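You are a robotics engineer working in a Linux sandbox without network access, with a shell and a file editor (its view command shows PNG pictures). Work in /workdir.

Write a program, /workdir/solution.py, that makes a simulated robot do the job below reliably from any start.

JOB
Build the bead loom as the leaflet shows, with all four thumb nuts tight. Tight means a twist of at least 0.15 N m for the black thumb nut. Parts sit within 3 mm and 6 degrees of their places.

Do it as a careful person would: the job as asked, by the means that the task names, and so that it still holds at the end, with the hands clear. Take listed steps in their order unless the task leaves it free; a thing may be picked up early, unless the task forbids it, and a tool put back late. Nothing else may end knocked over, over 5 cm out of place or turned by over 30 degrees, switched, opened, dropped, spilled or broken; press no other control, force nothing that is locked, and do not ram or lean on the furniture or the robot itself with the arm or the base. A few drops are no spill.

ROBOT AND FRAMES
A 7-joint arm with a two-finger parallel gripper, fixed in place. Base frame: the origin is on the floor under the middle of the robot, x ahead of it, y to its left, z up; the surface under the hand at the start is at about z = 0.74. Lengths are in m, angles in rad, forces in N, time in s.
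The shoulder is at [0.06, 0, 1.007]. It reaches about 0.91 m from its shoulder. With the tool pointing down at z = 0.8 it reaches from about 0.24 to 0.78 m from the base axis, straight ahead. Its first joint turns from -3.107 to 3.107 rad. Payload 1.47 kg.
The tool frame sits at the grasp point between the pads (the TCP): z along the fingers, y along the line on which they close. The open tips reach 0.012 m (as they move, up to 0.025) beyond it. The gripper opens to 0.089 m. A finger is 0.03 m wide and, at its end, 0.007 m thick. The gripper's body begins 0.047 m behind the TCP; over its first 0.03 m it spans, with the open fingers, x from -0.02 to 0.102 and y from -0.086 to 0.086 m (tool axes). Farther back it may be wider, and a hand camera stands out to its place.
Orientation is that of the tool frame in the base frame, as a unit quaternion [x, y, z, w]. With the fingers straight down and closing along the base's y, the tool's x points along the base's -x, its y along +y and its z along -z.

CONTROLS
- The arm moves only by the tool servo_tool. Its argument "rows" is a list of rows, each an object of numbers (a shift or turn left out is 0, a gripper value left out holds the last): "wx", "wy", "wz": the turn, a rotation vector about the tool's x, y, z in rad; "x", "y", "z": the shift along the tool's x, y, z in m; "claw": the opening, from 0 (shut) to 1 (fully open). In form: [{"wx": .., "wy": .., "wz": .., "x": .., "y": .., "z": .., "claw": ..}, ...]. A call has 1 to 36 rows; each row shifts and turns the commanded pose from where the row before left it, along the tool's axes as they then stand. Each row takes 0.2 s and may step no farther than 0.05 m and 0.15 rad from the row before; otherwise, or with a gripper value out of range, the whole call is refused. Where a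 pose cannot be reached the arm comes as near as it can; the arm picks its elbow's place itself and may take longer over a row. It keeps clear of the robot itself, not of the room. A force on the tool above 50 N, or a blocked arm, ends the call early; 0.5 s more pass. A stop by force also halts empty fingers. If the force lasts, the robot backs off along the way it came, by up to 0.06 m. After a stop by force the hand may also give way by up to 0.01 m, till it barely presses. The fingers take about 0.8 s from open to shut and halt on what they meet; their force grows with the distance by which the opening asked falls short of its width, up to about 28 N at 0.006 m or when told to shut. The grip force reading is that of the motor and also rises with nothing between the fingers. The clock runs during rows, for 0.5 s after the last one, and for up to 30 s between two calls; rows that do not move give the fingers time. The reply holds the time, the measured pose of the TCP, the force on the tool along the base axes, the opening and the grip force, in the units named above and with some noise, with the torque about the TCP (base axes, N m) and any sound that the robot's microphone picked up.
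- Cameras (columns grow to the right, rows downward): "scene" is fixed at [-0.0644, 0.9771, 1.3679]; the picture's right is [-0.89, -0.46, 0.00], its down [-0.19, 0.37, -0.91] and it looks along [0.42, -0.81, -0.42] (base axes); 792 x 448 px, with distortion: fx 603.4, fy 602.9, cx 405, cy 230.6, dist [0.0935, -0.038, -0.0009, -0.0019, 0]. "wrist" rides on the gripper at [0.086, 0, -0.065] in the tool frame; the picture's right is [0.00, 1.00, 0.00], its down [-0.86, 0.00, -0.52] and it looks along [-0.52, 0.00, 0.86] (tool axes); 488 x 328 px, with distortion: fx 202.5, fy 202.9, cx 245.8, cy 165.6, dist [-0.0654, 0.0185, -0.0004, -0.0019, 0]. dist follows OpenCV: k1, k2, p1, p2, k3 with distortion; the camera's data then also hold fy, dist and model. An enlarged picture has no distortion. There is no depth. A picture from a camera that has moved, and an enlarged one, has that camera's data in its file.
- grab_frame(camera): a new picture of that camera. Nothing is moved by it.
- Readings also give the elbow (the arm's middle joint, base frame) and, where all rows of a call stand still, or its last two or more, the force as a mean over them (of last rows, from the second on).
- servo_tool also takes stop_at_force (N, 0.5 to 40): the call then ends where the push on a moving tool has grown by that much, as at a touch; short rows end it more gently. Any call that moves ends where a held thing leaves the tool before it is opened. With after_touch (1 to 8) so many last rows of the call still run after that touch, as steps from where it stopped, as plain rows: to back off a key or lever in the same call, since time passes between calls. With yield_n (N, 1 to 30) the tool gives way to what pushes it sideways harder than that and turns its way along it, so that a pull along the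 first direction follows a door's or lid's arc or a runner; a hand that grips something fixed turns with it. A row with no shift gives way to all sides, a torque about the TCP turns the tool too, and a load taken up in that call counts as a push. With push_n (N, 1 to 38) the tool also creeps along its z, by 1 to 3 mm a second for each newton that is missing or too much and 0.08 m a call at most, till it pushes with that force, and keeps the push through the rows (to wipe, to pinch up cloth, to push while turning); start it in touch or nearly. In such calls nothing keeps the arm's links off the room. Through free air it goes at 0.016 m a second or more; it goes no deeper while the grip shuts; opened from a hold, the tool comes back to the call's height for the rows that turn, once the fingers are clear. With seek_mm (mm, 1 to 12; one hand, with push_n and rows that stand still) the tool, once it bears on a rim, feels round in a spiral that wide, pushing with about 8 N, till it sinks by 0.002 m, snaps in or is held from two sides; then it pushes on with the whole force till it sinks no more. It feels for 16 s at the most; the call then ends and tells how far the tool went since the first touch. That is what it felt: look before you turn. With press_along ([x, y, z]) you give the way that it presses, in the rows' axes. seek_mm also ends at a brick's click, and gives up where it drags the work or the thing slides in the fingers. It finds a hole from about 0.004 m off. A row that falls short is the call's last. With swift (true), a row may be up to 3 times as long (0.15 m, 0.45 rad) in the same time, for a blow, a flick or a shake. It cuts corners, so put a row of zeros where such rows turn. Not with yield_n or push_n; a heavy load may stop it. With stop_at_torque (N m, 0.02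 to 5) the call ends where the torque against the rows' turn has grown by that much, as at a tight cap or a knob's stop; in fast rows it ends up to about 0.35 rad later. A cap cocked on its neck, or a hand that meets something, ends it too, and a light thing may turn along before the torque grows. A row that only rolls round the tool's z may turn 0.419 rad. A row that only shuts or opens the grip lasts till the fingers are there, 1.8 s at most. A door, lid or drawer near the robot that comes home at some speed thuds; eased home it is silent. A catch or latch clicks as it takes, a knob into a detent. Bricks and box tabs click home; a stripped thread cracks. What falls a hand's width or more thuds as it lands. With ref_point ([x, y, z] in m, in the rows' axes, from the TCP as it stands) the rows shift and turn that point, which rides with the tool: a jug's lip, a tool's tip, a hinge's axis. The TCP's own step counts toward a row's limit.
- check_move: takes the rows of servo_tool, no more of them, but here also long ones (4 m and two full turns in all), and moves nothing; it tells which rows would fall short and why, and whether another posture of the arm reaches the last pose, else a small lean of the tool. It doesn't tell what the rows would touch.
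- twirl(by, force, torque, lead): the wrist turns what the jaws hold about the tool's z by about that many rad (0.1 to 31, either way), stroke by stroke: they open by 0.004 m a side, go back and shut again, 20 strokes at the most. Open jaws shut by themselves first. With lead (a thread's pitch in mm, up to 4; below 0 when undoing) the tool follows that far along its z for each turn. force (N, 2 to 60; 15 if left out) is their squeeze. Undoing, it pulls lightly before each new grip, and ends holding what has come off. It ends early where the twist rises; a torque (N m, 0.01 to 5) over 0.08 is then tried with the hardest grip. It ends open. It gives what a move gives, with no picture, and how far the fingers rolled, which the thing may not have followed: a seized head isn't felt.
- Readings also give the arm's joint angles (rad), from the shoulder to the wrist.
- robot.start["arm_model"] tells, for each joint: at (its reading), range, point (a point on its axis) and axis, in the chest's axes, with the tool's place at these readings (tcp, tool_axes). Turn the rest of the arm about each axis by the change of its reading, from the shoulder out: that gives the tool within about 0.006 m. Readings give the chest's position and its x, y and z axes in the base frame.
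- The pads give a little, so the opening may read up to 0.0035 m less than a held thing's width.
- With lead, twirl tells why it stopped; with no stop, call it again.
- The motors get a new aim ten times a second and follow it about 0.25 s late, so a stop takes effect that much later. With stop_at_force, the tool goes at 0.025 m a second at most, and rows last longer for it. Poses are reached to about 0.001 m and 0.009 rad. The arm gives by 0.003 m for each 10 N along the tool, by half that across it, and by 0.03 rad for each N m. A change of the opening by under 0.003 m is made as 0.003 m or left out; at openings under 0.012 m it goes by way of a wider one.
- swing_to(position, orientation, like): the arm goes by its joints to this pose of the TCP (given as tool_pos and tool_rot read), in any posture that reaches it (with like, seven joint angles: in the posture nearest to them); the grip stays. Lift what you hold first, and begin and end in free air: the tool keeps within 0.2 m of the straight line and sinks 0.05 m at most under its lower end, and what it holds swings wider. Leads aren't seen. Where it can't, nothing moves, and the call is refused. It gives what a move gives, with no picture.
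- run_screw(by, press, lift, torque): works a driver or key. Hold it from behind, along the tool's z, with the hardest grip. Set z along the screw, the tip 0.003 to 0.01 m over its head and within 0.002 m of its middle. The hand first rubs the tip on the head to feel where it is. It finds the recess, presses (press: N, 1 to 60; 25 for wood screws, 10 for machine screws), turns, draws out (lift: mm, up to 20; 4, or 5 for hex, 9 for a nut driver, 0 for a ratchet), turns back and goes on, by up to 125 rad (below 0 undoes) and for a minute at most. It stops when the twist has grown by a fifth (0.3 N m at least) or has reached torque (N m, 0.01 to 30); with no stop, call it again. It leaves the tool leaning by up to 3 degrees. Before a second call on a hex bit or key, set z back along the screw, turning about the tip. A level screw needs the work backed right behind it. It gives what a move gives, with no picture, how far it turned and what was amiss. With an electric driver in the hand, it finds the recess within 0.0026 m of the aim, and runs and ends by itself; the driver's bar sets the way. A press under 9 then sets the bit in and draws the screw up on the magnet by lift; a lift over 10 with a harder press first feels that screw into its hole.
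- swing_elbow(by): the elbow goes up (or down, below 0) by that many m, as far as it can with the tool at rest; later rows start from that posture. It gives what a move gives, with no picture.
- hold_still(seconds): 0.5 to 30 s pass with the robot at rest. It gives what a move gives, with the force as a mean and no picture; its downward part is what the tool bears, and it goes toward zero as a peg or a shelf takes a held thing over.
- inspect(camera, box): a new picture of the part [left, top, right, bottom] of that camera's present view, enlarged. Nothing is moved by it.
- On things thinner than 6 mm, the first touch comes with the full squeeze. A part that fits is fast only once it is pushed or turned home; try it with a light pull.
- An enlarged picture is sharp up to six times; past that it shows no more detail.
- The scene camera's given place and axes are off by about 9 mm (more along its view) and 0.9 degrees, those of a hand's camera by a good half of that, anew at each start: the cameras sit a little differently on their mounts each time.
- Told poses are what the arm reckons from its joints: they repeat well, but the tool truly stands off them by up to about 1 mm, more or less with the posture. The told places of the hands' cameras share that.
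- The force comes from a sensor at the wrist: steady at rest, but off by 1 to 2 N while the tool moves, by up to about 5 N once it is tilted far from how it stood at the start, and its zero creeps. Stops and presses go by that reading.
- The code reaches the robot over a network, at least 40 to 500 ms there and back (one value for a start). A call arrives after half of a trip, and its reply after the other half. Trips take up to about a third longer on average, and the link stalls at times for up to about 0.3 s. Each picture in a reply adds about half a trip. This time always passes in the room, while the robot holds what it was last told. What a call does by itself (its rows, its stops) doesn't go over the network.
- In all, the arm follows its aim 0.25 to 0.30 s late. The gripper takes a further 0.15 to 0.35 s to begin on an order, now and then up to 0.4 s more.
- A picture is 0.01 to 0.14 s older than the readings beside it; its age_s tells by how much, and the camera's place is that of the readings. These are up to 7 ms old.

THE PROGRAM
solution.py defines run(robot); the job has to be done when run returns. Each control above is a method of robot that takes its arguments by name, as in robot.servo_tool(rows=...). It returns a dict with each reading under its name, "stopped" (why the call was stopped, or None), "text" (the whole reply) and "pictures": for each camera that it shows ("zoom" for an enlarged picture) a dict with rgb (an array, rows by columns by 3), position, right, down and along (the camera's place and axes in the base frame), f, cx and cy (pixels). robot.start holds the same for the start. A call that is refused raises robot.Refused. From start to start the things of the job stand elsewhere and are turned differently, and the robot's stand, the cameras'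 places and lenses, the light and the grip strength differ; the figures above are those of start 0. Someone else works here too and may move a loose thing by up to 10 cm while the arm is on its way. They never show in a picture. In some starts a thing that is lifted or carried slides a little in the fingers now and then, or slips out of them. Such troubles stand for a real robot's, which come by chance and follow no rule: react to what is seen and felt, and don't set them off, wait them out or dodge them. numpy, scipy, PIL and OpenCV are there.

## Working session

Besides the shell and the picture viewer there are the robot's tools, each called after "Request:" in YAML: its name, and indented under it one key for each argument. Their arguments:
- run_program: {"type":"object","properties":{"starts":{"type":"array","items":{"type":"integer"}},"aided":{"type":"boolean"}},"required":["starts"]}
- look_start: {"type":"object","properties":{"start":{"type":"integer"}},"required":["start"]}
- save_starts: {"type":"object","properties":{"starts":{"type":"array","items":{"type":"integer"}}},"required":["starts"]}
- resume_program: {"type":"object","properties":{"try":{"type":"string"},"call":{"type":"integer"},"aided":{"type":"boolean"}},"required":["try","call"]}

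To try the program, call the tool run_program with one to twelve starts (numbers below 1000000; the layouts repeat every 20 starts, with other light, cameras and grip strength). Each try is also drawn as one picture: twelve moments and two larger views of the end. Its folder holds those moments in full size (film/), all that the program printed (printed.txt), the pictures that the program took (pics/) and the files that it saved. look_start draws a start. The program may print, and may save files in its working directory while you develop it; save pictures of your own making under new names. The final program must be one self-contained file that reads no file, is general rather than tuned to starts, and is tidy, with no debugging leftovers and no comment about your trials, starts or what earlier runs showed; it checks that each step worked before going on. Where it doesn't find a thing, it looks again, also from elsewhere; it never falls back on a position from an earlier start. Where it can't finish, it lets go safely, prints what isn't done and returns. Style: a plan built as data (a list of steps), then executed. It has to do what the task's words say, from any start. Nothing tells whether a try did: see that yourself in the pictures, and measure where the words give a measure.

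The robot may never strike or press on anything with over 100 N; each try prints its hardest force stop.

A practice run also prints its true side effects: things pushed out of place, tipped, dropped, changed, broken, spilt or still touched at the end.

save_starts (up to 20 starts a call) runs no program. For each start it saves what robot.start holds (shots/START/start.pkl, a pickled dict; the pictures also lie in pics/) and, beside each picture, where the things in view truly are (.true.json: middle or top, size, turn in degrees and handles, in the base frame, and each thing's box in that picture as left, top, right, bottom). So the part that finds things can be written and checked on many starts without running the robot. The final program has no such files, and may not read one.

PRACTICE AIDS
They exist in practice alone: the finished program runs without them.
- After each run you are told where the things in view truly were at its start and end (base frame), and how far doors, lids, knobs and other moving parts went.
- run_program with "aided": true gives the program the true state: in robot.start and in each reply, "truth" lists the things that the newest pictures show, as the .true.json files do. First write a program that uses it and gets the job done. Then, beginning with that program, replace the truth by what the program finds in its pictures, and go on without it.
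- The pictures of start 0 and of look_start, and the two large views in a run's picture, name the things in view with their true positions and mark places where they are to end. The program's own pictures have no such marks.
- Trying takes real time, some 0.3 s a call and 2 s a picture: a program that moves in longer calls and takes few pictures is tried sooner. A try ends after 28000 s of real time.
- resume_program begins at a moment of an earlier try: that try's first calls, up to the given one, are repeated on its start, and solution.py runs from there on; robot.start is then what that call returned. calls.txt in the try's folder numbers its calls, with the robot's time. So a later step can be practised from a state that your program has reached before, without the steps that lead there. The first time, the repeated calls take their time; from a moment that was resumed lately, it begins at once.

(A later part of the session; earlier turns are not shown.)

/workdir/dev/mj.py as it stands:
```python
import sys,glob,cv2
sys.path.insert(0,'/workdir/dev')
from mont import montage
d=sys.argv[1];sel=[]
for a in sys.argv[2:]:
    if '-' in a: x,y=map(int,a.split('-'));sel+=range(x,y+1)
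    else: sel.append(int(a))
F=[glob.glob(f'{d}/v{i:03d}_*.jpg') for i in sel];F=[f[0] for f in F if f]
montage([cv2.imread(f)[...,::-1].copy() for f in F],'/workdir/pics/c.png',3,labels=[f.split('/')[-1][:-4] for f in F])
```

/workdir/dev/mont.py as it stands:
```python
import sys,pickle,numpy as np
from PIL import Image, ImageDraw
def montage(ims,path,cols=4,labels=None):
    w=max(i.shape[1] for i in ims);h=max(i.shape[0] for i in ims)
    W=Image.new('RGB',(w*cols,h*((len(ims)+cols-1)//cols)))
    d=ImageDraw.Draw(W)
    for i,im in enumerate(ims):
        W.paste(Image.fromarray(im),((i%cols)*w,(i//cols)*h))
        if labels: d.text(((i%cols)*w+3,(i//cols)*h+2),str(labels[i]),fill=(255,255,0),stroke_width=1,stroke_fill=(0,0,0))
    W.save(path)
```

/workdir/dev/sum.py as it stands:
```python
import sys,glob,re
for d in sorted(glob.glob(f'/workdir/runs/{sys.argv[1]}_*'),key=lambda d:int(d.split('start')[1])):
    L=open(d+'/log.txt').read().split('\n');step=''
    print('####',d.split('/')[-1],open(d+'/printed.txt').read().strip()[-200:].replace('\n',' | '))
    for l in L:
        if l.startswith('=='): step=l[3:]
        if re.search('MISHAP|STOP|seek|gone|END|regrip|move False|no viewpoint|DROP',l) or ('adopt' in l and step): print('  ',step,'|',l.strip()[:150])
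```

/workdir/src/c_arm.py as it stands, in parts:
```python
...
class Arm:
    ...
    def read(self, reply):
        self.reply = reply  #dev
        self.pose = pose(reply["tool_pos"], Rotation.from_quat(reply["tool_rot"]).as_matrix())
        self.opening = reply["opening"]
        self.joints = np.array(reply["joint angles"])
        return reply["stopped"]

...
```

Request:
run_program:
  starts: [52,53,54,55,56,57,58,59]

```text
start 52: the program ran to its end; ended at 1698 s after 456 calls; force stops 0; side effects: none; picture: runs/014_start52/film.png
truly, at the start (base frame, m): loom bed middle [0.497, 0.321, 0.773], turned -43.0 degrees; loom post middle [0.177, 0.552, 0.767], turned -111.0 degrees; loom post middle [0.289, 0.37, 0.762], turned 0.0 degrees; warp roller middle [0.244, 0.583, 0.755], turned -135.0 degrees; red warp comb middle [0.303, 0.621, 0.776], turned 45.0 degrees; reel pin middle [0.363, 0.561, 0.774], turned -45.0 degrees; red thread reel middle [0.278, 0.445, 0.76], turned -164.0 degrees; loom post middle [0.656, 0.198, 0.762], turned -135.0 degrees; loom post middle [0.701, -0.031, 0.767], turned -67.0 degrees; warp roller middle [0.696, 0.111, 0.755], turned -139.0 degrees; red warp comb middle [0.758, 0.144, 0.776], turned 41.0 degrees; reel pin middle [0.813, 0.08, 0.774], turned -49.0 degrees; white thread reel middle [0.738, 0.024, 0.76], turned 65.0 degrees; black thumb nut middle [0.238, 0.518, 0.753], turned 173.0 degrees; black thumb nut middle [0.202, 0.456, 0.753], turned -45.0 degrees; black thumb nut middle [0.537, 0.088, 0.748], turned -142.0 degrees
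truly, at the end (base frame, m): loom bed middle [0.496, 0.317, 0.773], turned -44.0 degrees; loom post middle [0.423, 0.444, 0.774], turned 136.0 degrees; loom post middle [0.367, 0.387, 0.774], turned 136.0 degrees; warp roller middle [0.401, 0.411, 0.785], turned 136.0 degrees; red warp comb middle [0.428, 0.383, 0.777], turned -44.0 degrees; reel pin middle [0.506, 0.377, 0.773], turned -59.0 degrees; red thread reel middle [0.505, 0.377, 0.773], turned -177.0 degrees; loom post middle [0.569, 0.19, 0.774], turned -44.0 degrees; loom post middle [0.625, 0.246, 0.774], turned -44.0 degrees; warp roller middle [0.592, 0.224, 0.785], turned -44.0 degrees; red warp comb middle [0.564, 0.251, 0.777], turned 136.0 degrees; reel pin middle [0.555, 0.328, 0.773], turned -29.0 degrees; white thread reel middle [0.555, 0.328, 0.773], turned 99.0 degrees; black thumb nut middle [0.418, 0.449, 0.805], turned 131.0 degrees; black thumb nut middle [0.362, 0.391, 0.805], turned -95.0 degrees; black thumb nut middle [0.574, 0.185, 0.805], turned -102.0 degrees
Stopped: comb 2: the comb is not where it was
Not done: comb 2

start 53: the program ran to its end; ended at 1406 s after 354 calls; force stops 0; side effects: none; picture: runs/014_start53/film.png
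truly, at the start (base frame, m): loom bed middle [0.555, 0.381, 0.773], turned -37.0 degrees; loom post middle [0.326, 0.405, 0.762], turned -64.0 degrees; loom post middle [0.275, 0.544, 0.767], turned 135.0 degrees; warp roller middle [0.275, 0.63, 0.755], turned -135.0 degrees; red warp comb middle [0.334, 0.668, 0.776], turned 45.0 degrees; reel pin middle [0.394, 0.608, 0.774], turned -45.0 degrees; red thread reel middle [0.311, 0.504, 0.76], turned 18.0 degrees; loom post middle [0.662, 0.084, 0.767], turned -175.0 degrees; loom post middle [0.693, 0.047, 0.767], turned -11.0 degrees; warp roller middle [0.722, 0.16, 0.755], turned -135.0 degrees; red warp comb middle [0.782, 0.197, 0.776], turned 45.0 degrees; reel pin middle [0.841, 0.137, 0.774], turned -45.0 degrees; white thread reel middle [0.81, 0.074, 0.76], turned 139.0 degrees; black thumb nut middle [0.184, 0.552, 0.753], turned -45.0 degrees; black thumb nut middle [0.234, 0.502, 0.753], turned -45.0 degrees; black thumb nut middle [0.548, 0.147, 0.748], turned -134.0 degrees
truly, at the end (base frame, m): loom bed middle [0.551, 0.375, 0.773], turned -36.0 degrees; loom post middle [0.414, 0.426, 0.774], turned 143.0 degrees; loom post middle [0.461, 0.491, 0.774], turned 144.0 degrees; warp roller middle [0.445, 0.455, 0.785], turned 144.0 degrees; red warp comb middle [0.475, 0.431, 0.777], turned -36.0 degrees; reel pin middle [0.554, 0.437, 0.774], turned -65.0 degrees; red thread reel middle [0.311, 0.504, 0.76], turned 18.0 degrees; loom post middle [0.641, 0.26, 0.774], turned -36.0 degrees; loom post middle [0.688, 0.324, 0.774], turned -37.0 degrees; warp roller middle [0.66, 0.297, 0.785], turned -36.0 degrees; red warp comb middle [0.628, 0.319, 0.777], turned 144.0 degrees; reel pin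 middle [0.565, 0.381, 0.762], turned -51.0 degrees; white thread reel middle [0.81, 0.074, 0.76], turned 139.0 degrees; black thumb nut middle [0.456, 0.495, 0.805], turned -78.0 degrees; black thumb nut middle [0.408, 0.431, 0.805], turned -83.0 degrees; black thumb nut middle [0.647, 0.255, 0.805], turned -145.0 degrees
Stopped: pin 1: no way to take a pin
Not done: pin 1, pin 2, red reel, white reel

start 54: the program ran to its end; ended at 559 s after 234 calls; force stops 0; side effects: none; picture: runs/014_start54/film.png
truly, at the start (base frame, m): loom bed middle [0.36, 0.332, 0.773], turned -87.0 degrees; loom post middle [0.094, 0.6, 0.767], turned 129.0 degrees; loom post middle [0.201, 0.606, 0.767], turned -42.0 degrees; warp roller middle [0.145, 0.607, 0.755], turned -131.0 degrees; red warp comb middle [0.202, 0.649, 0.776], turned 49.0 degrees; reel pin middle [0.266, 0.593, 0.774], turned -41.0 degrees; red thread reel middle [0.22, 0.54, 0.76], turned -41.0 degrees; loom post middle [0.531, 0.114, 0.767], turned -51.0 degrees; loom post middle [0.638, 0.052, 0.767], turned -135.0 degrees; warp roller middle [0.585, 0.145, 0.755], turned -141.0 degrees; red warp comb middle [0.647, 0.177, 0.776], turned 39.0 degrees; reel pin middle [0.701, 0.112, 0.774], turned -51.0 degrees; white thread reel middle [0.68, 0.077, 0.76], turned 139.0 degrees; black thumb nut middle [0.059, 0.523, 0.753], turned -41.0 degrees; black thumb nut middle [0.117, 0.546, 0.753], turned -55.0 degrees; black thumb nut middle [0.57, -0.024, 0.753], turned 35.0 degrees
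truly, at the end (base frame, m): loom bed middle [0.36, 0.333, 0.773], turned -87.0 degrees; loom post middle [0.392, 0.476, 0.774], turned 93.0 degrees; loom post middle [0.312, 0.471, 0.774], turned 93.0 degrees; warp roller middle [0.145, 0.607, 0.755], turned -131.0 degrees; red warp comb middle [0.202, 0.649, 0.776], turned 49.0 degrees; reel pin middle [0.266, 0.593, 0.774], turned -41.0 degrees; red thread reel middle [0.22, 0.54, 0.76], turned -41.0 degrees; loom post middle [0.328, 0.19, 0.774], turned -87.0 degrees; loom post middle [0.357, 0.334, 0.767], turned -45.0 degrees; warp roller middle [0.585, 0.145, 0.755], turned -141.0 degrees; white thread reel middle [0.68, 0.077, 0.76], turned 139.0 degrees; black thumb nut middle [0.059, 0.523, 0.753], turned -41.0 degrees; black thumb nut middle [0.117, 0.546, 0.753], turned -55.0 degrees; black thumb nut middle [0.57, -0.024, 0.753], turned 35.0 degrees; black thumb nut middle [0.518, 0.022, 0.753], turned 9.0 degrees; leaflet middle [0.611, 0.505, 0.873], turned -41.0 degrees
Stopped: post 4: None
Not done: post 4, roller 1, roller 2, thumb nut 1, thumb nut 2, thumb nut 3, thumb nut 4, comb 1, comb 2, pin 1, pin 2, red reel, white reel

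start 55: the program ran to its end; ended at 1332 s after 384 calls; force stops 0; side effects: none; picture: runs/014_start55/film.png
truly, at the start (base frame, m): loom bed middle [0.461, -0.022, 0.773], turned -95.0 degrees; loom post middle [0.421, 0.331, 0.767], turned 114.0 degrees; loom post middle [0.426, 0.271, 0.767], turned 86.0 degrees; warp roller middle [0.492, 0.326, 0.755], turned 176.0 degrees; red warp comb middle [0.559, 0.306, 0.776], turned -4.0 degrees; reel pin middle [0.553, 0.221, 0.774], turned -94.0 degrees; red thread reel middle [0.51, 0.23, 0.76], turned -115.0 degrees; loom post middle [0.422, -0.281, 0.767], turned 166.0 degrees; loom post middle [0.406, -0.406, 0.767], turned -141.0 degrees; warp roller middle [0.475, -0.302, 0.755], turned -180.0 degrees; red warp comb middle [0.544, -0.317, 0.776], turned 0.0 degrees; reel pin middle [0.544, -0.402, 0.774], turned -90.0 degrees; white thread reel middle [0.346, -0.411, 0.76], turned 99.0 degrees; black thumb nut middle [0.373, 0.344, 0.753], turned -94.0 degrees; black thumb nut middle [0.368, 0.275, 0.753], turned -94.0 degrees; black thumb nut middle [0.346, -0.265, 0.753], turned -58.0 degrees
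truly, at the end (base frame, m): loom bed middle [0.454, -0.025, 0.773], turned -96.0 degrees; loom post middle [0.51, 0.111, 0.774], turned 84.0 degrees; loom post middle [0.43, 0.12, 0.774], turned 84.0 degrees; warp roller middle [0.47, 0.108, 0.785], turned 84.0 degrees; red warp comb middle [0.466, 0.069, 0.782], turned -96.0 degrees; reel pin middle [0.516, 0.253, 0.749], turned 49.0 degrees; red thread reel middle [0.507, 0.228, 0.76], turned -114.0 degrees; loom post middle [0.398, -0.161, 0.774], turned -96.0 degrees; loom post middle [0.478, -0.169, 0.774], turned -96.0 degrees; warp roller middle [0.441, -0.158, 0.785], turned -96.0 degrees; red warp comb middle [0.444, -0.119, 0.777], turned 83.0 degrees; reel pin middle [0.508, 0.005, 0.773], turned -52.0 degrees; white thread reel middle [0.346, -0.411, 0.76], turned 99.0 degrees; black thumb nut middle [0.51, 0.118, 0.805], turned 153.0 degrees; black thumb nut middle [0.431, 0.127, 0.805], turned -114.0 degrees; black thumb nut middle [0.398, -0.167, 0.805], turned -59.0 degrees
Stopped: pin 2: no way to take a pin
Not done: pin 2, red reel, white reel

start 56: the program ran to its end; ended at 1614 s after 397 calls; force stops 1, the hardest at 50 N; side effects: none; picture: runs/014_start56/film.png
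truly, at the start (base frame, m): loom bed middle [0.511, -0.176, 0.773], turned -99.0 degrees; loom post middle [0.37, 0.004, 0.762], turned 155.0 degrees; loom post middle [0.533, 0.029, 0.762], turned 170.0 degrees; warp roller middle [0.477, 0.202, 0.755], turned 179.0 degrees; red warp comb middle [0.546, 0.186, 0.776], turned -1.0 degrees; reel pin middle [0.545, 0.101, 0.774], turned -91.0 degrees; red thread reel middle [0.475, 0.102, 0.76], turned -91.0 degrees; loom post middle [0.418, -0.44, 0.767], turned -91.0 degrees; loom post middle [0.488, -0.565, 0.767], turned 169.0 degrees; warp roller middle [0.48, -0.451, 0.755], turned 179.0 degrees; red warp comb middle [0.548, -0.468, 0.776], turned -1.0 degrees; reel pin middle [0.546, -0.553, 0.774], turned -91.0 degrees; white thread reel middle [0.436, -0.573, 0.76], turned 125.0 degrees; black thumb nut middle [0.38, 0.211, 0.753], turned 165.0 degrees; black thumb nut middle [0.371, 0.155, 0.753], turned -81.0 degrees; black thumb nut middle [0.372, -0.492, 0.753], turned -70.0 degrees
truly, at the end (base frame, m): loom bed middle [0.505, -0.175, 0.773], turned -100.0 degrees; loom post middle [0.569, -0.043, 0.774], turned 80.0 degrees; loom post middle [0.49, -0.029, 0.774], turned 80.0 degrees; warp roller middle [0.529, -0.043, 0.785], turned 80.0 degrees; red warp comb middle [0.522, -0.081, 0.777], turned -100.0 degrees; reel pin middle [0.545, 0.101, 0.774], turned -91.0 degrees; red thread reel middle [0.475, 0.102, 0.76], turned -91.0 degrees; loom post middle [0.442, -0.307, 0.774], turned -100.0 degrees; loom post middle [0.522, -0.321, 0.774], turned -100.0 degrees; warp roller middle [0.481, -0.307, 0.785], turned -100.0 degrees; red warp comb middle [0.49, -0.268, 0.782], turned 80.0 degrees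; reel pin middle [0.546, -0.553, 0.774], turned -91.0 degrees; white thread reel middle [0.436, -0.573, 0.76], turned 125.0 degrees; black thumb nut middle [0.57, -0.035, 0.805], turned 99.0 degrees; black thumb nut middle [0.491, -0.022, 0.805], turned -140.0 degrees; black thumb nut middle [0.441, -0.314, 0.805], turned -64.0 degrees
Stopped: comb 2: the comb is not where it was
Not done: comb 2, pin 1, pin 2, red reel, white reel

start 57: the program ran to its end; ended at 1842 s after 507 calls; force stops 0; side effects: none; picture: runs/014_start57/film.png
truly, at the start (base frame, m): loom bed middle [0.443, -0.151, 0.773], turned 178.0 degrees; loom post middle [0.422, 0.256, 0.767], turned 16.0 degrees; loom post middle [0.412, 0.186, 0.767], turned 72.0 degrees; warp roller middle [0.489, 0.226, 0.755], turned 179.0 degrees; red warp comb middle [0.558, 0.21, 0.776], turned -1.0 degrees; reel pin middle [0.556, 0.125, 0.774], turned -91.0 degrees; red thread reel middle [0.471, 0.127, 0.76], turned -15.0 degrees; loom post middle [0.411, -0.349, 0.767], turned -49.0 degrees; loom post middle [0.331, -0.431, 0.767], turned 55.0 degrees; warp roller middle [0.47, -0.39, 0.755], turned 175.0 degrees; red warp comb middle [0.537, -0.411, 0.776], turned -5.0 degrees; reel pin middle [0.529, -0.496, 0.774], turned -95.0 degrees; white thread reel middle [0.392, -0.506, 0.76], turned 29.0 degrees; black thumb nut middle [0.367, 0.216, 0.753], turned -2.0 degrees; black thumb nut middle [0.369, 0.169, 0.753], turned -91.0 degrees; black thumb nut middle [0.47, -0.489, 0.753], turned 131.0 degrees
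truly, at the end (base frame, m): loom bed middle [0.436, -0.148, 0.773], turned 179.0 degrees; loom post middle [0.294, -0.186, 0.774], turned 180.0 degrees; loom post middle [0.295, -0.106, 0.774], turned 179.0 degrees; warp roller middle [0.301, -0.148, 0.785], turned 0.0 degrees; red warp comb middle [0.341, -0.147, 0.777], turned 179.0 degrees; reel pin middle [0.4, -0.197, 0.773], turned -134.0 degrees; red thread reel middle [0.471, -0.198, 0.773], turned -53.0 degrees; loom post middle [0.578, -0.109, 0.774], turned -1.0 degrees; loom post middle [0.577, -0.19, 0.774], turned -1.0 degrees; warp roller middle [0.57, -0.151, 0.785], turned 179.0 degrees; red warp comb middle [0.531, -0.148, 0.777], turned -1.0 degrees; reel pin middle [0.47, -0.198, 0.773], turned -76.0 degrees; white thread reel middle [0.399, -0.198, 0.773], turned -55.0 degrees; black thumb nut middle [0.288, -0.106, 0.805], turned -75.0 degrees; black thumb nut middle [0.584, -0.11, 0.805], turned -156.0 degrees; black thumb nut middle [0.583, -0.19, 0.805], turned 177.0 degrees
Stopped: comb 2: the comb is not where it was
Not done: comb 2

start 58: the program ran to its end; ended at 2078 s after 625 calls; force stops 0; side effects: none; picture: runs/014_start58/film.png
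truly, at the start (base frame, m): loom bed middle [0.455, 0.43, 0.773], turned -41.0 degrees; loom post middle [0.108, 0.631, 0.767], turned 18.0 degrees; loom post middle [0.172, 0.568, 0.767], turned 135.0 degrees; warp roller middle [0.173, 0.654, 0.755], turned -135.0 degrees; red warp comb middle [0.232, 0.692, 0.776], turned 45.0 degrees; reel pin middle [0.292, 0.631, 0.774], turned -45.0 degrees; red thread reel middle [0.23, 0.592, 0.76], turned 143.0 degrees; loom post middle [0.516, 0.207, 0.763], turned -151.0 degrees; loom post middle [0.571, 0.066, 0.767], turned -95.0 degrees; warp roller middle [0.635, 0.194, 0.755], turned -140.0 degrees; red warp comb middle [0.697, 0.226, 0.776], turned 40.0 degrees; reel pin middle [0.751, 0.161, 0.774], turned -50.0 degrees; white thread reel middle [0.698, 0.116, 0.76], turned -50.0 degrees; black thumb nut middle [0.081, 0.576, 0.753], turned -45.0 degrees; black thumb nut middle [0.152, 0.511, 0.753], turned 23.0 degrees; black thumb nut middle [0.537, 0.125, 0.753], turned -50.0 degrees
truly, at the end (base frame, m): loom bed middle [0.448, 0.405, 0.773], turned -43.0 degrees; loom post middle [0.373, 0.531, 0.774], turned 137.0 degrees; loom post middle [0.318, 0.473, 0.774], turned 137.0 degrees; warp roller middle [0.352, 0.498, 0.785], turned 137.0 degrees; red warp comb middle [0.517, 0.341, 0.777], turned 137.0 degrees; reel pin middle [0.456, 0.465, 0.773], turned -73.0 degrees; red thread reel middle [0.457, 0.465, 0.773], turned 115.0 degrees; loom post middle [0.523, 0.28, 0.774], turned -43.0 degrees; loom post middle [0.578, 0.338, 0.774], turned -43.0 degrees; warp roller middle [0.546, 0.315, 0.785], turned -43.0 degrees; red warp comb middle [0.379, 0.471, 0.777], turned 137.0 degrees; reel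 pin middle [0.507, 0.418, 0.773], turned -14.0 degrees; white thread reel middle [0.507, 0.418, 0.773], turned -4.0 degrees; black thumb nut middle [0.367, 0.536, 0.805], turned -108.0 degrees; black thumb nut middle [0.313, 0.478, 0.805], turned -13.0 degrees; black thumb nut middle [0.583, 0.333, 0.805], turned 131.0 degrees
Stopped: white reel: no way to take a reel
Not done: white reel

start 59: the program ran to its end; ended at 1554 s after 391 calls; force stops 0; side effects: none; picture: runs/014_start59/film.png
truly, at the start (base frame, m): loom bed middle [0.46, 0.221, 0.773], turned 173.0 degrees; loom post middle [0.196, 0.482, 0.767], turned -48.0 degrees; loom post middle [0.252, 0.445, 0.767], turned -153.0 degrees; warp roller middle [0.248, 0.515, 0.755], turned -138.0 degrees; red warp comb middle [0.31, 0.55, 0.776], turned 42.0 degrees; reel pin middle [0.366, 0.486, 0.774], turned -48.0 degrees; red thread reel middle [0.298, 0.405, 0.76], turned 53.0 degrees; loom post middle [0.63, 0.023, 0.767], turned -52.0 degrees; loom post middle [0.56, -0.007, 0.767], turned -50.0 degrees; warp roller middle [0.685, 0.053, 0.755], turned -142.0 degrees; red warp comb middle [0.748, 0.083, 0.776], turned 38.0 degrees; reel pin middle [0.8, 0.016, 0.774], turned -52.0 degrees; white thread reel middle [0.745, -0.027, 0.76], turned -52.0 degrees; black thumb nut middle [0.153, 0.443, 0.753], turned -48.0 degrees; black thumb nut middle [0.221, 0.373, 0.753], turned 123.0 degrees; black thumb nut middle [0.695, -0.086, 0.753], turned 62.0 degrees
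truly, at the end (base frame, m): loom bed middle [0.458, 0.22, 0.773], turned 173.0 degrees; loom post middle [0.313, 0.197, 0.774], turned 173.0 degrees; loom post middle [0.322, 0.277, 0.774], turned 173.0 degrees; warp roller middle [0.325, 0.236, 0.785], turned 173.0 degrees; red warp comb middle [0.364, 0.231, 0.777], turned -7.0 degrees; reel pin middle [0.487, 0.166, 0.773], turned -82.0 degrees; red thread reel middle [0.487, 0.166, 0.773], turned 15.0 degrees; loom post middle [0.603, 0.243, 0.774], turned -7.0 degrees; loom post middle [0.593, 0.164, 0.774], turned -7.0 degrees; warp roller middle [0.591, 0.205, 0.785], turned -7.0 degrees; red warp comb middle [0.552, 0.209, 0.777], turned 173.0 degrees; reel pin middle [0.417, 0.174, 0.773], turned -37.0 degrees; white thread reel middle [0.418, 0.174, 0.773], turned -29.0 degrees; black thumb nut middle [0.306, 0.198, 0.805], turned -138.0 degrees; black thumb nut middle [0.316, 0.277, 0.805], turned 107.0 degrees; black thumb nut middle [0.6, 0.163, 0.805], turned 86.0 degrees
The loom is built.
```

```bash
cd /workdir; python dev/sum.py 014 | grep -v "| seek" | cut -c1-170 | awk '{k=$0; sub(/[0-9.]+ *$/,"",k)} {print}' | head -190
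```

```text
#### 014_start52 Stopped: comb 2: the comb is not where it was | Not done: comb 2
    | no viewpoint [0.5  0.32 0.74] 0.0 -0.25
   thumb nut 4 834.0 | regrip [-0.15 -0.25  0.07]
   white reel 1179.1 | no viewpoint [0.49 0.32 0.76] 0.0 -0.25
   comb 2 1223.4 | no viewpoint [0.5  0.32 0.74] 0.0 -0.25
   comb 2 1223.4 | adopt comb 1.013 [759.18 139.79 775.91] up [0. 0. 1.] red 0.0
   comb 2 1223.4 | MISHAP the comb is not where it was [0.76 0.14 0.78] 1298.2
   comb 2 1223.4 | adopt comb 0.641 [758.83 142.35 775.94] up [ 0. -0.  1.] red 0.0
   comb 2 1223.4 | MISHAP the comb is not where it was [0.76 0.14 0.78] 1348.0
   comb 2 1223.4 | adopt comb 0.639 [758.81 142.38 775.97] up [0. 0. 1.] red 0.0
   comb 2 1223.4 | MISHAP the comb is not where it was [0.76 0.14 0.78] 1398.3
   comb 2 1223.4 | adopt comb 0.616 [759.01 142.28 775.95] up [0. 0. 1.] red 0.0
   comb 2 1223.4 | MISHAP the comb is not where it was [0.76 0.14 0.78] 1448.7
   comb 2 1223.4 | adopt comb 0.641 [758.59 142.68 775.96] up [0. 0. 1.] red 0.0
   comb 2 1223.4 | MISHAP the comb is not where it was [0.76 0.14 0.78] 1499.2
   comb 2 1223.4 | adopt comb 0.625 [759.47 141.68 775.98] up [0. 0. 1.] red 0.0
   comb 2 1223.4 | MISHAP the comb is not where it was [0.76 0.14 0.78] 1548.1
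   comb 2 1223.4 | adopt comb 0.62 [759.53 141.65 775.95] up [0. 0. 1.] red 0.0
   comb 2 1223.4 | MISHAP the comb is not where it was [0.76 0.14 0.78] 1596.3
   comb 2 1223.4 | adopt comb 0.627 [759.58 141.91 775.94] up [ 0. -0.  1.] red 0.0
   comb 2 1223.4 | MISHAP the comb is not where it was [0.76 0.14 0.78] 1646.3
   comb 2 1223.4 | adopt comb 0.611 [758.96 142.35 775.95] up [0. 0. 1.] red 0.0
   comb 2 1223.4 | MISHAP the comb is not where it was [0.76 0.14 0.78] 1694.8
   comb 2 1223.4 | END 1697.6 ['comb 2']
#### 014_start53 Stopped: pin 1: no way to take a pin | Not done: pin 1, pin 2, red reel, white reel
    | no viewpoint [0.53 0.37 0.74] 0.0 -0.25
   thumb nut 2 498.2 | MISHAP the thumb nut is not in the fingers [0.18 0.55 0.75] 509.8
   thumb nut 2 498.2 | adopt thumb nut 0.646 [229.44 506.27 752.84] up [ 0. -0.  1.] red 0.0
   pin 1 1153.6 | MISHAP the pin is not seated [0.55 0.44 0.77] 1185.6
   pin 1 1153.6 | adopt pin 0.358 [439.98 593.55 743.38] up [-1. -0.  0.] red 0.0
   pin 1 1153.6 | STOP the arm fell short [0.56 0.44 0.84] [ 0.79  0.57 -0.06  1.78  0.02  0.4   0.04] 0.008 [5.9, 6.2, 13.6]
   pin 1 1153.6 | MISHAP the arm fell short [0.56 0.44 0.84] 1238.2
   pin 1 1153.6 | STOP the arm fell short [0.55 0.44 0.87] [ 0.79  0.51 -0.07  1.77  0.01  0.51  0.05] 0.008 [0.6, -0.3, 0.0]
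   pin 1 1153.6 | MISHAP the arm fell short [0.55 0.44 0.87] 1239.9
   pin 1 1153.6 | adopt pin 0.509 [409.29 475.23 743.62] up [-1.  0. -0.] red 0.0
   pin 1 1153.6 | MISHAP no way to take a pin [0.41 0.48 0.74] 1261.0
   pin 1 1153.6 | gone pin [0.41 0.48 0.74]
   pin 1 1153.6 | adopt pin 0.409 [391.24 437.99 743.81] up [-1. -0.  0.] red 0.0
   pin 1 1153.6 | MISHAP no way to take a pin [0.39 0.44 0.74] 1290.1
   pin 1 1153.6 | MISHAP no way to take a pin [0.39 0.44 0.74] 1314.4
   pin 1 1153.6 | gone pin [0.39 0.44 0.74]
   pin 1 1153.6 | adopt pin 0.45 [243.31 438.24 744.98] up [-1.    0.   -0.01] red 0.0
   pin 1 1153.6 | MISHAP no way to take a pin [0.44 0.59 0.74] 1334.5
   pin 1 1153.6 | gone pin [0.44 0.59 0.74]
   pin 1 1153.6 | adopt pin 0.48 [571.52 442.01 743.81] up [-1. -0.  0.] red 0.0
   pin 1 1153.6 | MISHAP no way to take a pin [0.57 0.44 0.74] 1360.8
   pin 1 1153.6 | gone pin [0.57 0.44 0.74]
   pin 1 1153.6 | adopt pin 0.477 [661.2  290.08 762.51] up [-1.    0.   -0.08] red 0.0
   pin 1 1153.6 | MISHAP no way to take a pin [0.66 0.29 0.76] 1387.8
   pin 1 1153.6 | END 1406.3 ['pin 1', 'pin 2', 'red reel', 'white reel']
#### 014_start54 Stopped: post 4: None | Not done: post 4, roller 1, roller 2, thumb nut 1, thumb nut 2, thumb nut 3, thumb nut 4, comb 1, comb 2, pin 1, pin 2, red reel,
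   post 1 51.1 | adopt pin 0.504 [700.1  110.95 773.7 ] up [ 0. -0.  1.] red 0.0
   post 3 224.5 | MISHAP the post is not in the fingers [0.33 0.18 0.81] 251.3
   post 3 224.5 | adopt post 0.455 [326.85 189.76 774.05] up [-0.01 -0.    1.  ] red 0.0
   post 4 310.2 | STOP stopped in row 11: the held thing left the tool; the commanded pose is now the measured one [0.46 0.18 0.86] [ 0.25  0.04  0.16  2.32 -0.01  0.77
   post 4 310.2 | MISHAP the post is not in the fingers [0.46 0.18 0.84] 325.5
   post 4 310.2 | adopt post 0.695 [456.64 322.95 748.14] up [-0.  1.  0.] red 0.0
   post 4 310.2 | move False cost 2.4 0.8 0.0 width 0.034 0.042 0.042
   post 4 310.2 | move False cost 1.1 0.0 0.0 width 0.034 0.048 0.042
   post 4 310.2 | move False cost 1.1 0.0 0.0 width 0.034 0.048 0.042
   post 4 310.2 | move False cost 1.1 0.0 0.0 width 0.034 0.048 0.042
   post 4 310.2 | move False cost 1.1 0.0 0.0 width 0.034 0.048 0.042
   post 4 310.2 | move False cost 1.1 0.0 0.0 width 0.034 0.048 0.042
   post 4 310.2 | move False cost 1.1 0.0 0.0 width 0.034 0.048 0.042
   post 4 310.2 | move False cost 1.1 0.0 0.0 width 0.034 0.048 0.042
   post 4 310.2 | END 558.6 ['post 4', 'roller 1', 'roller 2', 'thumb nut 1', 'thumb nut 2', 'thumb nut 3', 'thumb nut 4', 'comb 1', 'comb 2', 'pin 1', 'pin 2', 'red re
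#### 014_start55 Stopped: pin 2: no way to take a pin | Not done: pin 2, red reel, white reel
    | no viewpoint [ 0.46 -0.02  0.74] 0.0 -0.25
   thumb nut 2 440.2 | MISHAP the thumb nut is not in the fingers [0.37 0.34 0.75] 450.4
   thumb nut 2 440.2 | adopt thumb nut 0.635 [366.16 289.96 752.67] up [-0. -0.  1.] red 0.0
   thumb nut 2 440.2 | STOP stopped in row 9: the held thing left the tool; the commanded pose is now the measured one [0.47 0.19 0.86] [ 0.42  0.1  -0.    2.26  0.    0.
   thumb nut 2 440.2 | MISHAP the thumb nut is not in the fingers [0.47 0.19 0.84] 480.3
   thumb nut 2 440.2 | adopt thumb nut 0.599 [451.5  213.76 752.65] up [-0. -0.  1.] red 0.0
   thumb nut 3 680.7 | regrip [-0.43  0.06 -0.84]
   pin 1 1133.3 | STOP stopped in row 8: the held thing left the tool; the commanded pose is now the measured one [0.55 0.22 0.88] [ 0.4   0.31  0.02  1.89 -0.01  0.93 
   pin 1 1133.3 | MISHAP the pin is not in the fingers [0.55 0.22 0.86] 1145.8
   pin 1 1133.3 | adopt pin 0.495 [549.1  343.3  743.79] up [-1.  0. -0.] red 0.0
   pin 2 1191.9 | MISHAP no way to take a pin [0.55 0.34 0.74] 1191.9
   pin 2 1191.9 | gone pin [0.55 0.34 0.74]
   pin 2 1191.9 | adopt pin 0.497 [463.7  184.98 743.79] up [-1. -0.  0.] red 0.0
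   pin 2 1191.9 | MISHAP no way to take a pin [0.46 0.18 0.74] 1210.3
   pin 2 1191.9 | MISHAP no way to take a pin [0.47 0.19 0.74] 1229.3
   pin 2 1191.9 | MISHAP no way to take a pin [0.47 0.19 0.74] 1246.4
   pin 2 1191.9 | MISHAP no way to take a pin [0.47 0.19 0.74] 1261.4
   pin 2 1191.9 | MISHAP no way to take a pin [0.47 0.19 0.74] 1277.8
   pin 2 1191.9 | MISHAP no way to take a pin [0.47 0.19 0.74] 1294.0
   pin 2 1191.9 | MISHAP no way to take a pin [0.47 0.19 0.74] 1309.3
   pin 2 1191.9 | MISHAP no way to take a pin [0.47 0.19 0.74] 1327.3
   pin 2 1191.9 | END 1332.3 ['pin 2', 'red reel', 'white reel']
#### 014_start56 Stopped: comb 2: the comb is not where it was | Not done: comb 2, pin 1, pin 2, red reel, white reel
    | no viewpoint [ 0.51 -0.21  0.74] 0.0 -0.25
   thumb nut 2 472.5 | MISHAP the thumb nut is not seated [ 0.57 -0.03  0.81] 658.7
   thumb nut 2 472.5 | adopt thumb nut 0.497 [569.25 -34.26 804.54] up [0.03 0.   1.  ] red 0.0
   comb 1 1065.6 | MISHAP the comb is not seated [ 0.52 -0.08  0.78] 1108.1
   comb 1 1065.6 | adopt comb 0.569 [ 669.94 -138.77  751.53] up [-0.93  0.01  0.36] red 0.0
   comb 1 1065.6 | STOP stopped in row 5: the force on the tool passed its limit at 50 N (the readings are from after the stop); the commanded pose is now the measured o
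   comb 1 1065.6 | MISHAP stopped in row 5: the force on the tool passed its limit at 50 N (the readings are from after the stop); the commanded pose is now the measured
   comb 1 1065.6 | adopt comb 0.485 [676.02 -48.68 752.02] up [-0.94 -0.01  0.34] red 0.0
   comb 1 1065.6 | MISHAP no way to take a comb [ 0.68 -0.05  0.75] 1190.8
   comb 1 1065.6 | gone comb [ 0.67 -0.14  0.75]
   comb 1 1065.6 | gone comb [ 0.68 -0.05  0.75]
   comb 1 1065.6 | adopt comb 0.401 [562.94 -89.55 786.9 ] up [-0. -0.  1.] red 0.0
   comb 1 1065.6 | adopt comb 0.37 [660.64 -21.49 768.34] up [ 0.16 -0.09  0.98] red 0.0
   comb 2 1280.8 | MISHAP no way to take a comb [ 0.66 -0.02  0.77] 1280.8
   comb 2 1280.8 | gone comb [ 0.66 -0.02  0.77]
   comb 2 1280.8 | adopt comb 0.327 [552.08 -39.36 743.16] up [-0.98 -0.17  0.09] red 0.0
   comb 2 1280.8 | MISHAP no way to take a comb [ 0.55 -0.04  0.74] 1300.4
   comb 2 1280.8 | MISHAP no way to take a comb [ 0.55 -0.04  0.74] 1343.0
   comb 2 1280.8 | MISHAP no way to take a comb [ 0.55 -0.04  0.74] 1377.7
   comb 2 1280.8 | MISHAP no way to take a comb [ 0.55 -0.04  0.74] 1412.2
   comb 2 1280.8 | MISHAP no way to take a comb [ 0.55 -0.04  0.74] 1446.1
   comb 2 1280.8 | gone comb [ 0.55 -0.04  0.74]
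   comb 2 1280.8 | adopt comb 0.603 [ 670.71 -137.51  746.64] up [-0.98  0.04  0.21] red 0.0
   comb 2 1280.8 | MISHAP no way to take a comb [ 0.67 -0.14  0.75] 1478.8
   comb 2 1280.8 | gone comb [ 0.67 -0.14  0.75]
   comb 2 1280.8 | adopt comb 0.423 [ 534.37 -183.38  786.81] up [ 0. -0.  1.] red 0.0
   comb 2 1280.8 | MISHAP the comb is not seated [ 0.49 -0.27  0.78] 1570.1
   comb 2 1280.8 | adopt comb 0.518 [ 546.94 -467.02  775.81] up [0. 0. 1.] red 0.0
   comb 2 1280.8 | MISHAP the comb is not where it was [ 0.55 -0.47  0.78] 1611.7
   comb 2 1280.8 | END 1614.4 ['comb 2', 'pin 1', 'pin 2', 'red reel', 'white reel']
#### 014_start57 Stopped: comb 2: the comb is not where it was | Not done: comb 2
    | no viewpoint [ 0.42 -0.17  0.74] 0.0 -0.25
   thumb nut 1 281.9 | regrip [ 0.01  0.44 12.32]
   thumb nut 1 281.9 | MISHAP the thumb nut is not seated [ 0.59 -0.11  0.8 ] 341.3
   thumb nut 1 281.9 | adopt thumb nut 0.428 [ 587.2  -109.36  810.  ] up [0.01 0.04 1.  ] red 0.0
   white reel 1236.9 | STOP stopped in row 14: the held thing left the tool; the commanded pose is now the measured one [ 0.41 -0.25  0.87] [-0.72  0.01  0.11  2.33  0.  
   white reel 1236.9 | MISHAP the reel is not in the fingers [ 0.41 -0.25  0.85] 1253.6
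   white reel 1236.9 | adopt reel 0.307 [ 299.18 -256.37  754.45] up [-1.  0. -0.] red 0.13
   white reel 1236.9 | no viewpoint [ 0.43 -0.15  0.76] 0.0 -0.25
   comb 2 1324.7 | no viewpoint [ 0.44 -0.15  0.74] 0.0 -0.25
   comb 2 1324.7 | adopt comb 0.463 [ 543.82 -397.39  773.59] up [-0. -0.  1.] red 0.0
   comb 2 1324.7 | MISHAP the comb is not where it was [ 0.54 -0.4   0.77] 1408.8
   comb 2 1324.7 | adopt comb 0.494 [ 672.85 -339.95  755.01] up [-0.89  0.01  0.45] red 0.0
   comb 2 1324.7 | MISHAP no way to take a comb [ 0.67 -0.34  0.76] 1424.6
   comb 2 1324.7 | gone comb [ 0.67 -0.34  0.76]
   comb 2 1324.7 | adopt comb 0.349 [ 550.81 -396.67  784.97] up [0.06 0.04 1.  ] red 0.0
   comb 2 1324.7 | MISHAP the comb is not where it was [ 0.55 -0.4   0.78] 1502.0
   comb 2 1324.7 | adopt comb 0.492 [ 674.38 -340.65  752.28] up [-0.88 -0.07  0.47] red 0.0
   comb 2 1324.7 | MISHAP no way to take a comb [ 0.67 -0.34  0.75] 1515.3
   comb 2 1324.7 | gone comb [ 0.67 -0.34  0.75]
   comb 2 1324.7 | adopt comb 0.38 [ 582.71 -177.18  763.73] up [-0.93 -0.02  0.36] red 0.0
   comb 2 1324.7 | MISHAP no way to take a comb [ 0.58 -0.18  0.76] 1557.9
   comb 2 1324.7 | gone comb [ 0.58 -0.18  0.76]
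   comb 2 1324.7 | adopt comb 0.461 [ 668.9  -147.59  748.98] up [-0.97 -0.    0.24] red 0.0
   comb 2 1324.7 | MISHAP no way to take a comb [ 0.67 -0.15  0.75] 1600.0
   comb 2 1324.7 | gone comb [ 0.67 -0.15  0.75]
   comb 2 1324.7 | adopt comb 0.429 [ 687.26 -231.38  773.74] up [ 0.04  1.   -0.08] red 0.0
   comb 2 1324.7 | MISHAP no way to take a comb [ 0.69 -0.23  0.77] 1644.8
   comb 2 1324.7 | gone comb [ 0.69 -0.23  0.77]
   comb 2 1324.7 | adopt comb 0.702 [ 683.13 -237.98  783.61] up [-0.08  0.05  1.  ] red 0.0
   comb 2 1324.7 | MISHAP no way to take a comb [ 0.68 -0.24  0.78] 1688.8
   comb 2 1324.7 | gone comb [ 0.68 -0.24  0.78]
   comb 2 1324.7 | no viewpoint [ 0.44 -0.15  0.74] 0.0 -0.25
   comb 2 1324.7 | adopt comb 0.462 [ 543.64 -397.56  773.58] up [0. 0. 1.] red 0.0
   comb 2 1324.7 | MISHAP the comb is not where it was [ 0.54 -0.4   0.77] 1839.4
   comb 2 1324.7 | END 1842.2 ['comb 2']
#### 014_start58 Stopped: white reel: no way to take a reel | Not done: white reel
    | no viewpoint [0.46 0.43 0.74] 0.0 -0.25
   post 2 102.0 | MISHAP the post is not seated [0.37 0.55 0.77] 129.8
   post 2 102.0 | adopt post 0.438 [374.26 552.94 774.07] up [0. 0. 1.] red 0.0
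   thumb nut 4 899.5 | MISHAP the thumb nut is not seated [0.59 0.35 0.81] 1095.0
   thumb nut 4 899.5 | adopt thumb nut 0.45 [591.74 351.7  804.34] up [ 0.05 -0.03  1.  ] red 0.0
   thumb nut 4 899.5 | regrip [-0.28 -0.2  -0.13]
   comb 1 1145.0 | STOP stopped in row 8: the held thing left the tool; the commanded pose is now the measured one [0.23 0.69 0.89] [ 1.33  1.15 -0.01  0.48  0.01  1.5  
   comb 1 1145.0 | MISHAP the comb is not in the fingers [0.23 0.69 0.86] 1160.3
   comb 1 1145.0 | adopt comb 0.533 [213.15 673.54 760.99] up [-0.99  0.02  0.11] red 0.0
   comb 1 1145.0 | move False cost 2.2 0.6 13.6 width 0.058 0.072 0.066
   comb 1 1145.0 | move False cost 0.4 4.0 5.7 width 0.008 0.022 0.016
   comb 1 1145.0 | STOP the arm fell short [0.5  0.36 0.9 ] [ 0.4   1.26  0.1   0.42 -2.56 -1.55  1.86] 0.008 [0.1, 0.1, -0.3]
   comb 1 1145.0 | MISHAP the arm fell short [0.5  0.36 0.9 ] 1250.8
   comb 1 1145.0 | adopt comb 0.548 [496.5  419.24 762.16] up [-1. -0. -0.] red 0.0
   comb 1 1145.0 | move False cost 2.2 2.3 13.6 width 0.058 0.072 0.066
   comb 1 1145.0 | move False cost 0.4 4.0 5.7 width 0.008 0.022 0.016
   comb 1 1145.0 | MISHAP the comb has moved None 1339.1
   comb 1 1145.0 | move False cost 0.4 4.0 5.7 width 0.008 0.022 0.016
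   comb 2 1425.5 | STOP stopped in row 8: the held thing left the tool; the commanded pose is now the measured one [0.59 0.12 0.89] [ 0.27  0.34 -0.05  1.84  0.01  0.96 
   comb 2 1425.5 | MISHAP the comb is not in the fingers [0.6  0.12 0.86] 1437.9
   comb 2 1425.5 | adopt comb 0.613 [594.82 120.27 778.81] up [-0.  0.  1.] red 0.0
   comb 2 1425.5 | MISHAP the comb is not seated [0.52 0.35 0.78] 1585.9
   comb 2 1425.5 | adopt comb 0.486 [520.26 346.3  782.62] up [-0.01  0.    1.  ] red 0.0
   white reel 1744.8 | MISHAP the reel is not seated [0.51 0.41 0.77] 1774.3
   white reel 1744.8 | no viewpoint [0.45 0.4  0.74] 0.0 -0.25
   white reel 1744.8 | no viewpoint [0.45 0.41 0.74] 0.0 -0.25
   white reel 1744.8 | adopt reel 0.397 [758.74 151.72 754.88] up [-1.  0.  0.] red 0.269
   white reel 1744.8 | MISHAP no way to take a reel [0.76 0.15 0.75] 1878.7
   white reel 1744.8 | MISHAP no way to take a reel [0.76 0.15 0.75] 1915.4
   white reel 1744.8 | MISHAP no way to take a reel [0.76 0.15 0.75] 1940.2
   white reel 1744.8 | MISHAP no way to take a reel [0.76 0.15 0.75] 1965.6
   white reel 1744.8 | MISHAP no way to take a reel [0.76 0.15 0.75] 1991.2
   white reel 1744.8 | MISHAP no way to take a reel [0.76 0.15 0.75] 2017.4
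```

```bash
cd /workdir; cat > dev/lg.py <<'E'
# log with picture numbers: python dev/lg.py RUNDIR 'step' [lines]
import sys,re
L=open(sys.argv[1]+'/log.txt').read().split('\n')
i=[k for k,l in enumerate(L) if l.startswith('== '+sys.argv[2])][int(sys.argv[4]) if len(sys.argv)>4 else 0]
for l in L[i:i+int(sys.argv[3]) if len(sys.argv)>3 else i+30]: print(l[:170])
E
python dev/lg.py runs/014_start55 'comb 1' 50; ls runs/014_start55 | grep jpg | tail -62 | tr '\n' ' '
```

```text
== comb 1 1049.4
  move True cost 0.5 0.1 0.0 width 0.008 0.022 0.016
  seen 0.55 [-0.2  -1.89  0.02] polar [-0.   -0.   -0.94] joints [ 0.52  0.5   0.04  1.7  -0.03  0.94 -0.92]
  grip 8.0 error [-0.51 -0.04 -0.41] [-0.5, -0.5, -0.7]
  held 0.95 [ 2.22  0.92 -0.1 ] [-0.07  0.56 -0.04] slid 0.96 [ 2.54  0.91 -0.69] [-0.1   1.06 -0.03]
   bed 0.92 [ 0.33 -0.76  0.02] [-0.   -0.   -0.02]
  held 0.94 [ 1.83 -0.14 -0.07] [ 0.2   0.83 -0.14] slid 0.93 [ 2.25 -0.14 -0.1 ] [ 0.24  1.68 -0.19]
   bed 0.97 [-0.48  0.32 -0.21] [-0.   -0.04  0.03]
  above [ 0.36 -0.39 -0.25]
  bear 4.0 8.8 [-0.6, -0.7, -0.7] True
  bear 10 4.1 [-1.0, -0.1, 0.3] True
   bed 0.80 [ 0.01 -0.35  0.08] [ 0.04 -0.01  0.04]
  seated 0.82 free 0.92 [0.29 7.13 2.24]
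== comb 2 1085.6
  move True cost 0.5 0.1 0.0 width 0.008 0.022 0.016
  seen 0.48 [-0.12 -1.42  0.  ] polar [ 0.   -0.    0.98] joints [-0.56  0.48 -0.02  1.73  0.02  0.93  0.97]
  grip 8.0 error [ 0.09 -0.87  0.01] [-0.5, -0.5, -1.0]
  held 0.71 [ 2.16 -0.06 -0.2 ] [ 0.54  1.02 -0.19] slid 0.82 [-1.15  0.87 -4.34] [ 0.49 -3.7  -1.32]
   bed 0.96 [-0.56  0.44 -0.02] [-0.03  0.   -0.27]
  held 0.69 [ 0.39  0.03 -0.15] [0.11 0.39 0.02] slid 0.83 [ 0.98 -0.52 -1.72] [0.21 1.28 0.67]
   bed 0.82 [ 0.61 -0.22 -0.15] [-0.03 -0.03  0.21]
  above [ 0.51  0.4  -1.19]
  bear 4.0 8.0 [0.8, -0.1, 0.0] True
  bear 10 5.9 [2.0, -0.6, -1.5] True
  seek 4.7 None 1128.1
  bear 3.0 4.7 [-3.3, -3.9, 0.3] True
   bed 0.73 [-7.55 -2.17 -0.08] [-0.02 -0.03 -1.81]
  seated 0.80 free 0.78 [3.29 8.52 0.24]
== pin 1 1133.3
  move True cost 0.5 0.0 0.0 width 0.008 0.022 0.016
  seen 0.44 [-0.16 -0.1  -0.  ] polar [ 0.    0.   -0.03] joints [ 0.41  0.36  0.01  1.9  -0.    0.88 -0.03]
  grip 8.0 error [0.63 0.36 0.6 ] [-0.4, -0.2, -0.6]
  STOP stopped in row 8: the held thing left the tool; the commanded pose is now the measured one [0.55 0.22 0.88] [ 0.4   0.31  0.02  1.89 -0.01  0.93 -0.04] 0.0 [-0.7, 
  MISHAP the pin is not in the fingers [0.55 0.22 0.86] 1145.8
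  relocate 0.81 [-0.04  0.56  0.16] [ 0.01  0.   -0.05]
candidates pin [0.5  0.45 0.39 0.38 0.35 0.35 0.33 0.33 0.32 0.32 0.31 0.31 0.31 0.31]
  adopt pin 0.495 [549.1  343.3  743.79] up [-1.  0. -0.] red 0.0
  move True cost 0.5 0.0 0.0 width 0.008 0.022 0.016
  seen 0.60 [-0.22  0.04 -0.03] polar [0.01 0.   0.08] joints [-0.68  0.67 -0.02  1.46  0.02  1.01  0.07]
  grip 8.0 error [-0.19  0.16 -0.01] [-0.7, -0.7, -0.7]
  held 0.95 [-0.33  0.93 -0.07] [ 0.03  0.35 -0.  ] slid 0.95 [-0.32  0.92 -0.07] [ 0.06  0.38 -0.  ]
   bed 0.93 [-0.16 -0.12  0.02] [-0.01  0.03 -0.04]
  held 0.89 [-0.59 -0.04 -0.01] [-0.01 -0.3   0.  ] slid 0.89 [-0.43 -0.05 -0.31] [ 0.   -0.56  0.  ]
   bed 0.64 [-0.   -0.07  0.1 ] [ 0.03  0.04 -0.03]
  above [0.18 0.5  0.4 ]
  bear 4.0 -0.2 [-0.7, -0.3, -0.4] True
   bed 0.70 [-0.01  0.04 -0.12] [ 0.    0.05 -0.03]
  seated 0.93 free 0.94 [ 1.86 -2.41  0.96]
== pin 2 1191.9
  MISHAP no way to take a pin [0.55 0.34 0.74] 1191.9
v037_sight.jpg v038_seated.jpg v039_pick.jpg v040_search.jpg v041_search.jpg v042_search.jpg v043_pick.jpg v044_search.jpg v045_search.jpg v046_search.jpg v047_pick.jpg v048_sight.jpg v049_sight.jpg v050_seated.jpg v051_pick.jpg v052_sight.jpg v053_sight.jpg v054_seated.jpg v055_pick.jpg v056_sight.jpg v057_sight.jpg v058_seated.jpg v059_pick.jpg v060_sight.jpg v061_sight.jpg v062_seated.jpg v063_pick.jpg v064_sight.jpg v065_sight.jpg v066_seated.jpg v067_pick.jpg v068_search.jpg v069_search.jpg v070_search.jpg v071_pick.jpg v072_sight.jpg v073_sight.jpg v074_seated.jpg v075_search.jpg v076_search.jpg v077_search.jpg v078_search.jpg v079_search.jpg v080_search.jpg v081_search.jpg v082_search.jpg v083_search.jpg v084_search.jpg v085_search.jpg v086_search.jpg v087_search.jpg v088_search.jpg v089_search.jpg v090_search.jpg v091_search.jpg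 v092_search.jpg v093_search.jpg v094_search.jpg v095_search.jpg v096_search.jpg v097_search.jpg v098_search.jpg 
```

```bash
cd /workdir; python dev/mj.py runs/014_start55 59-70
```

```text
(no output)
```

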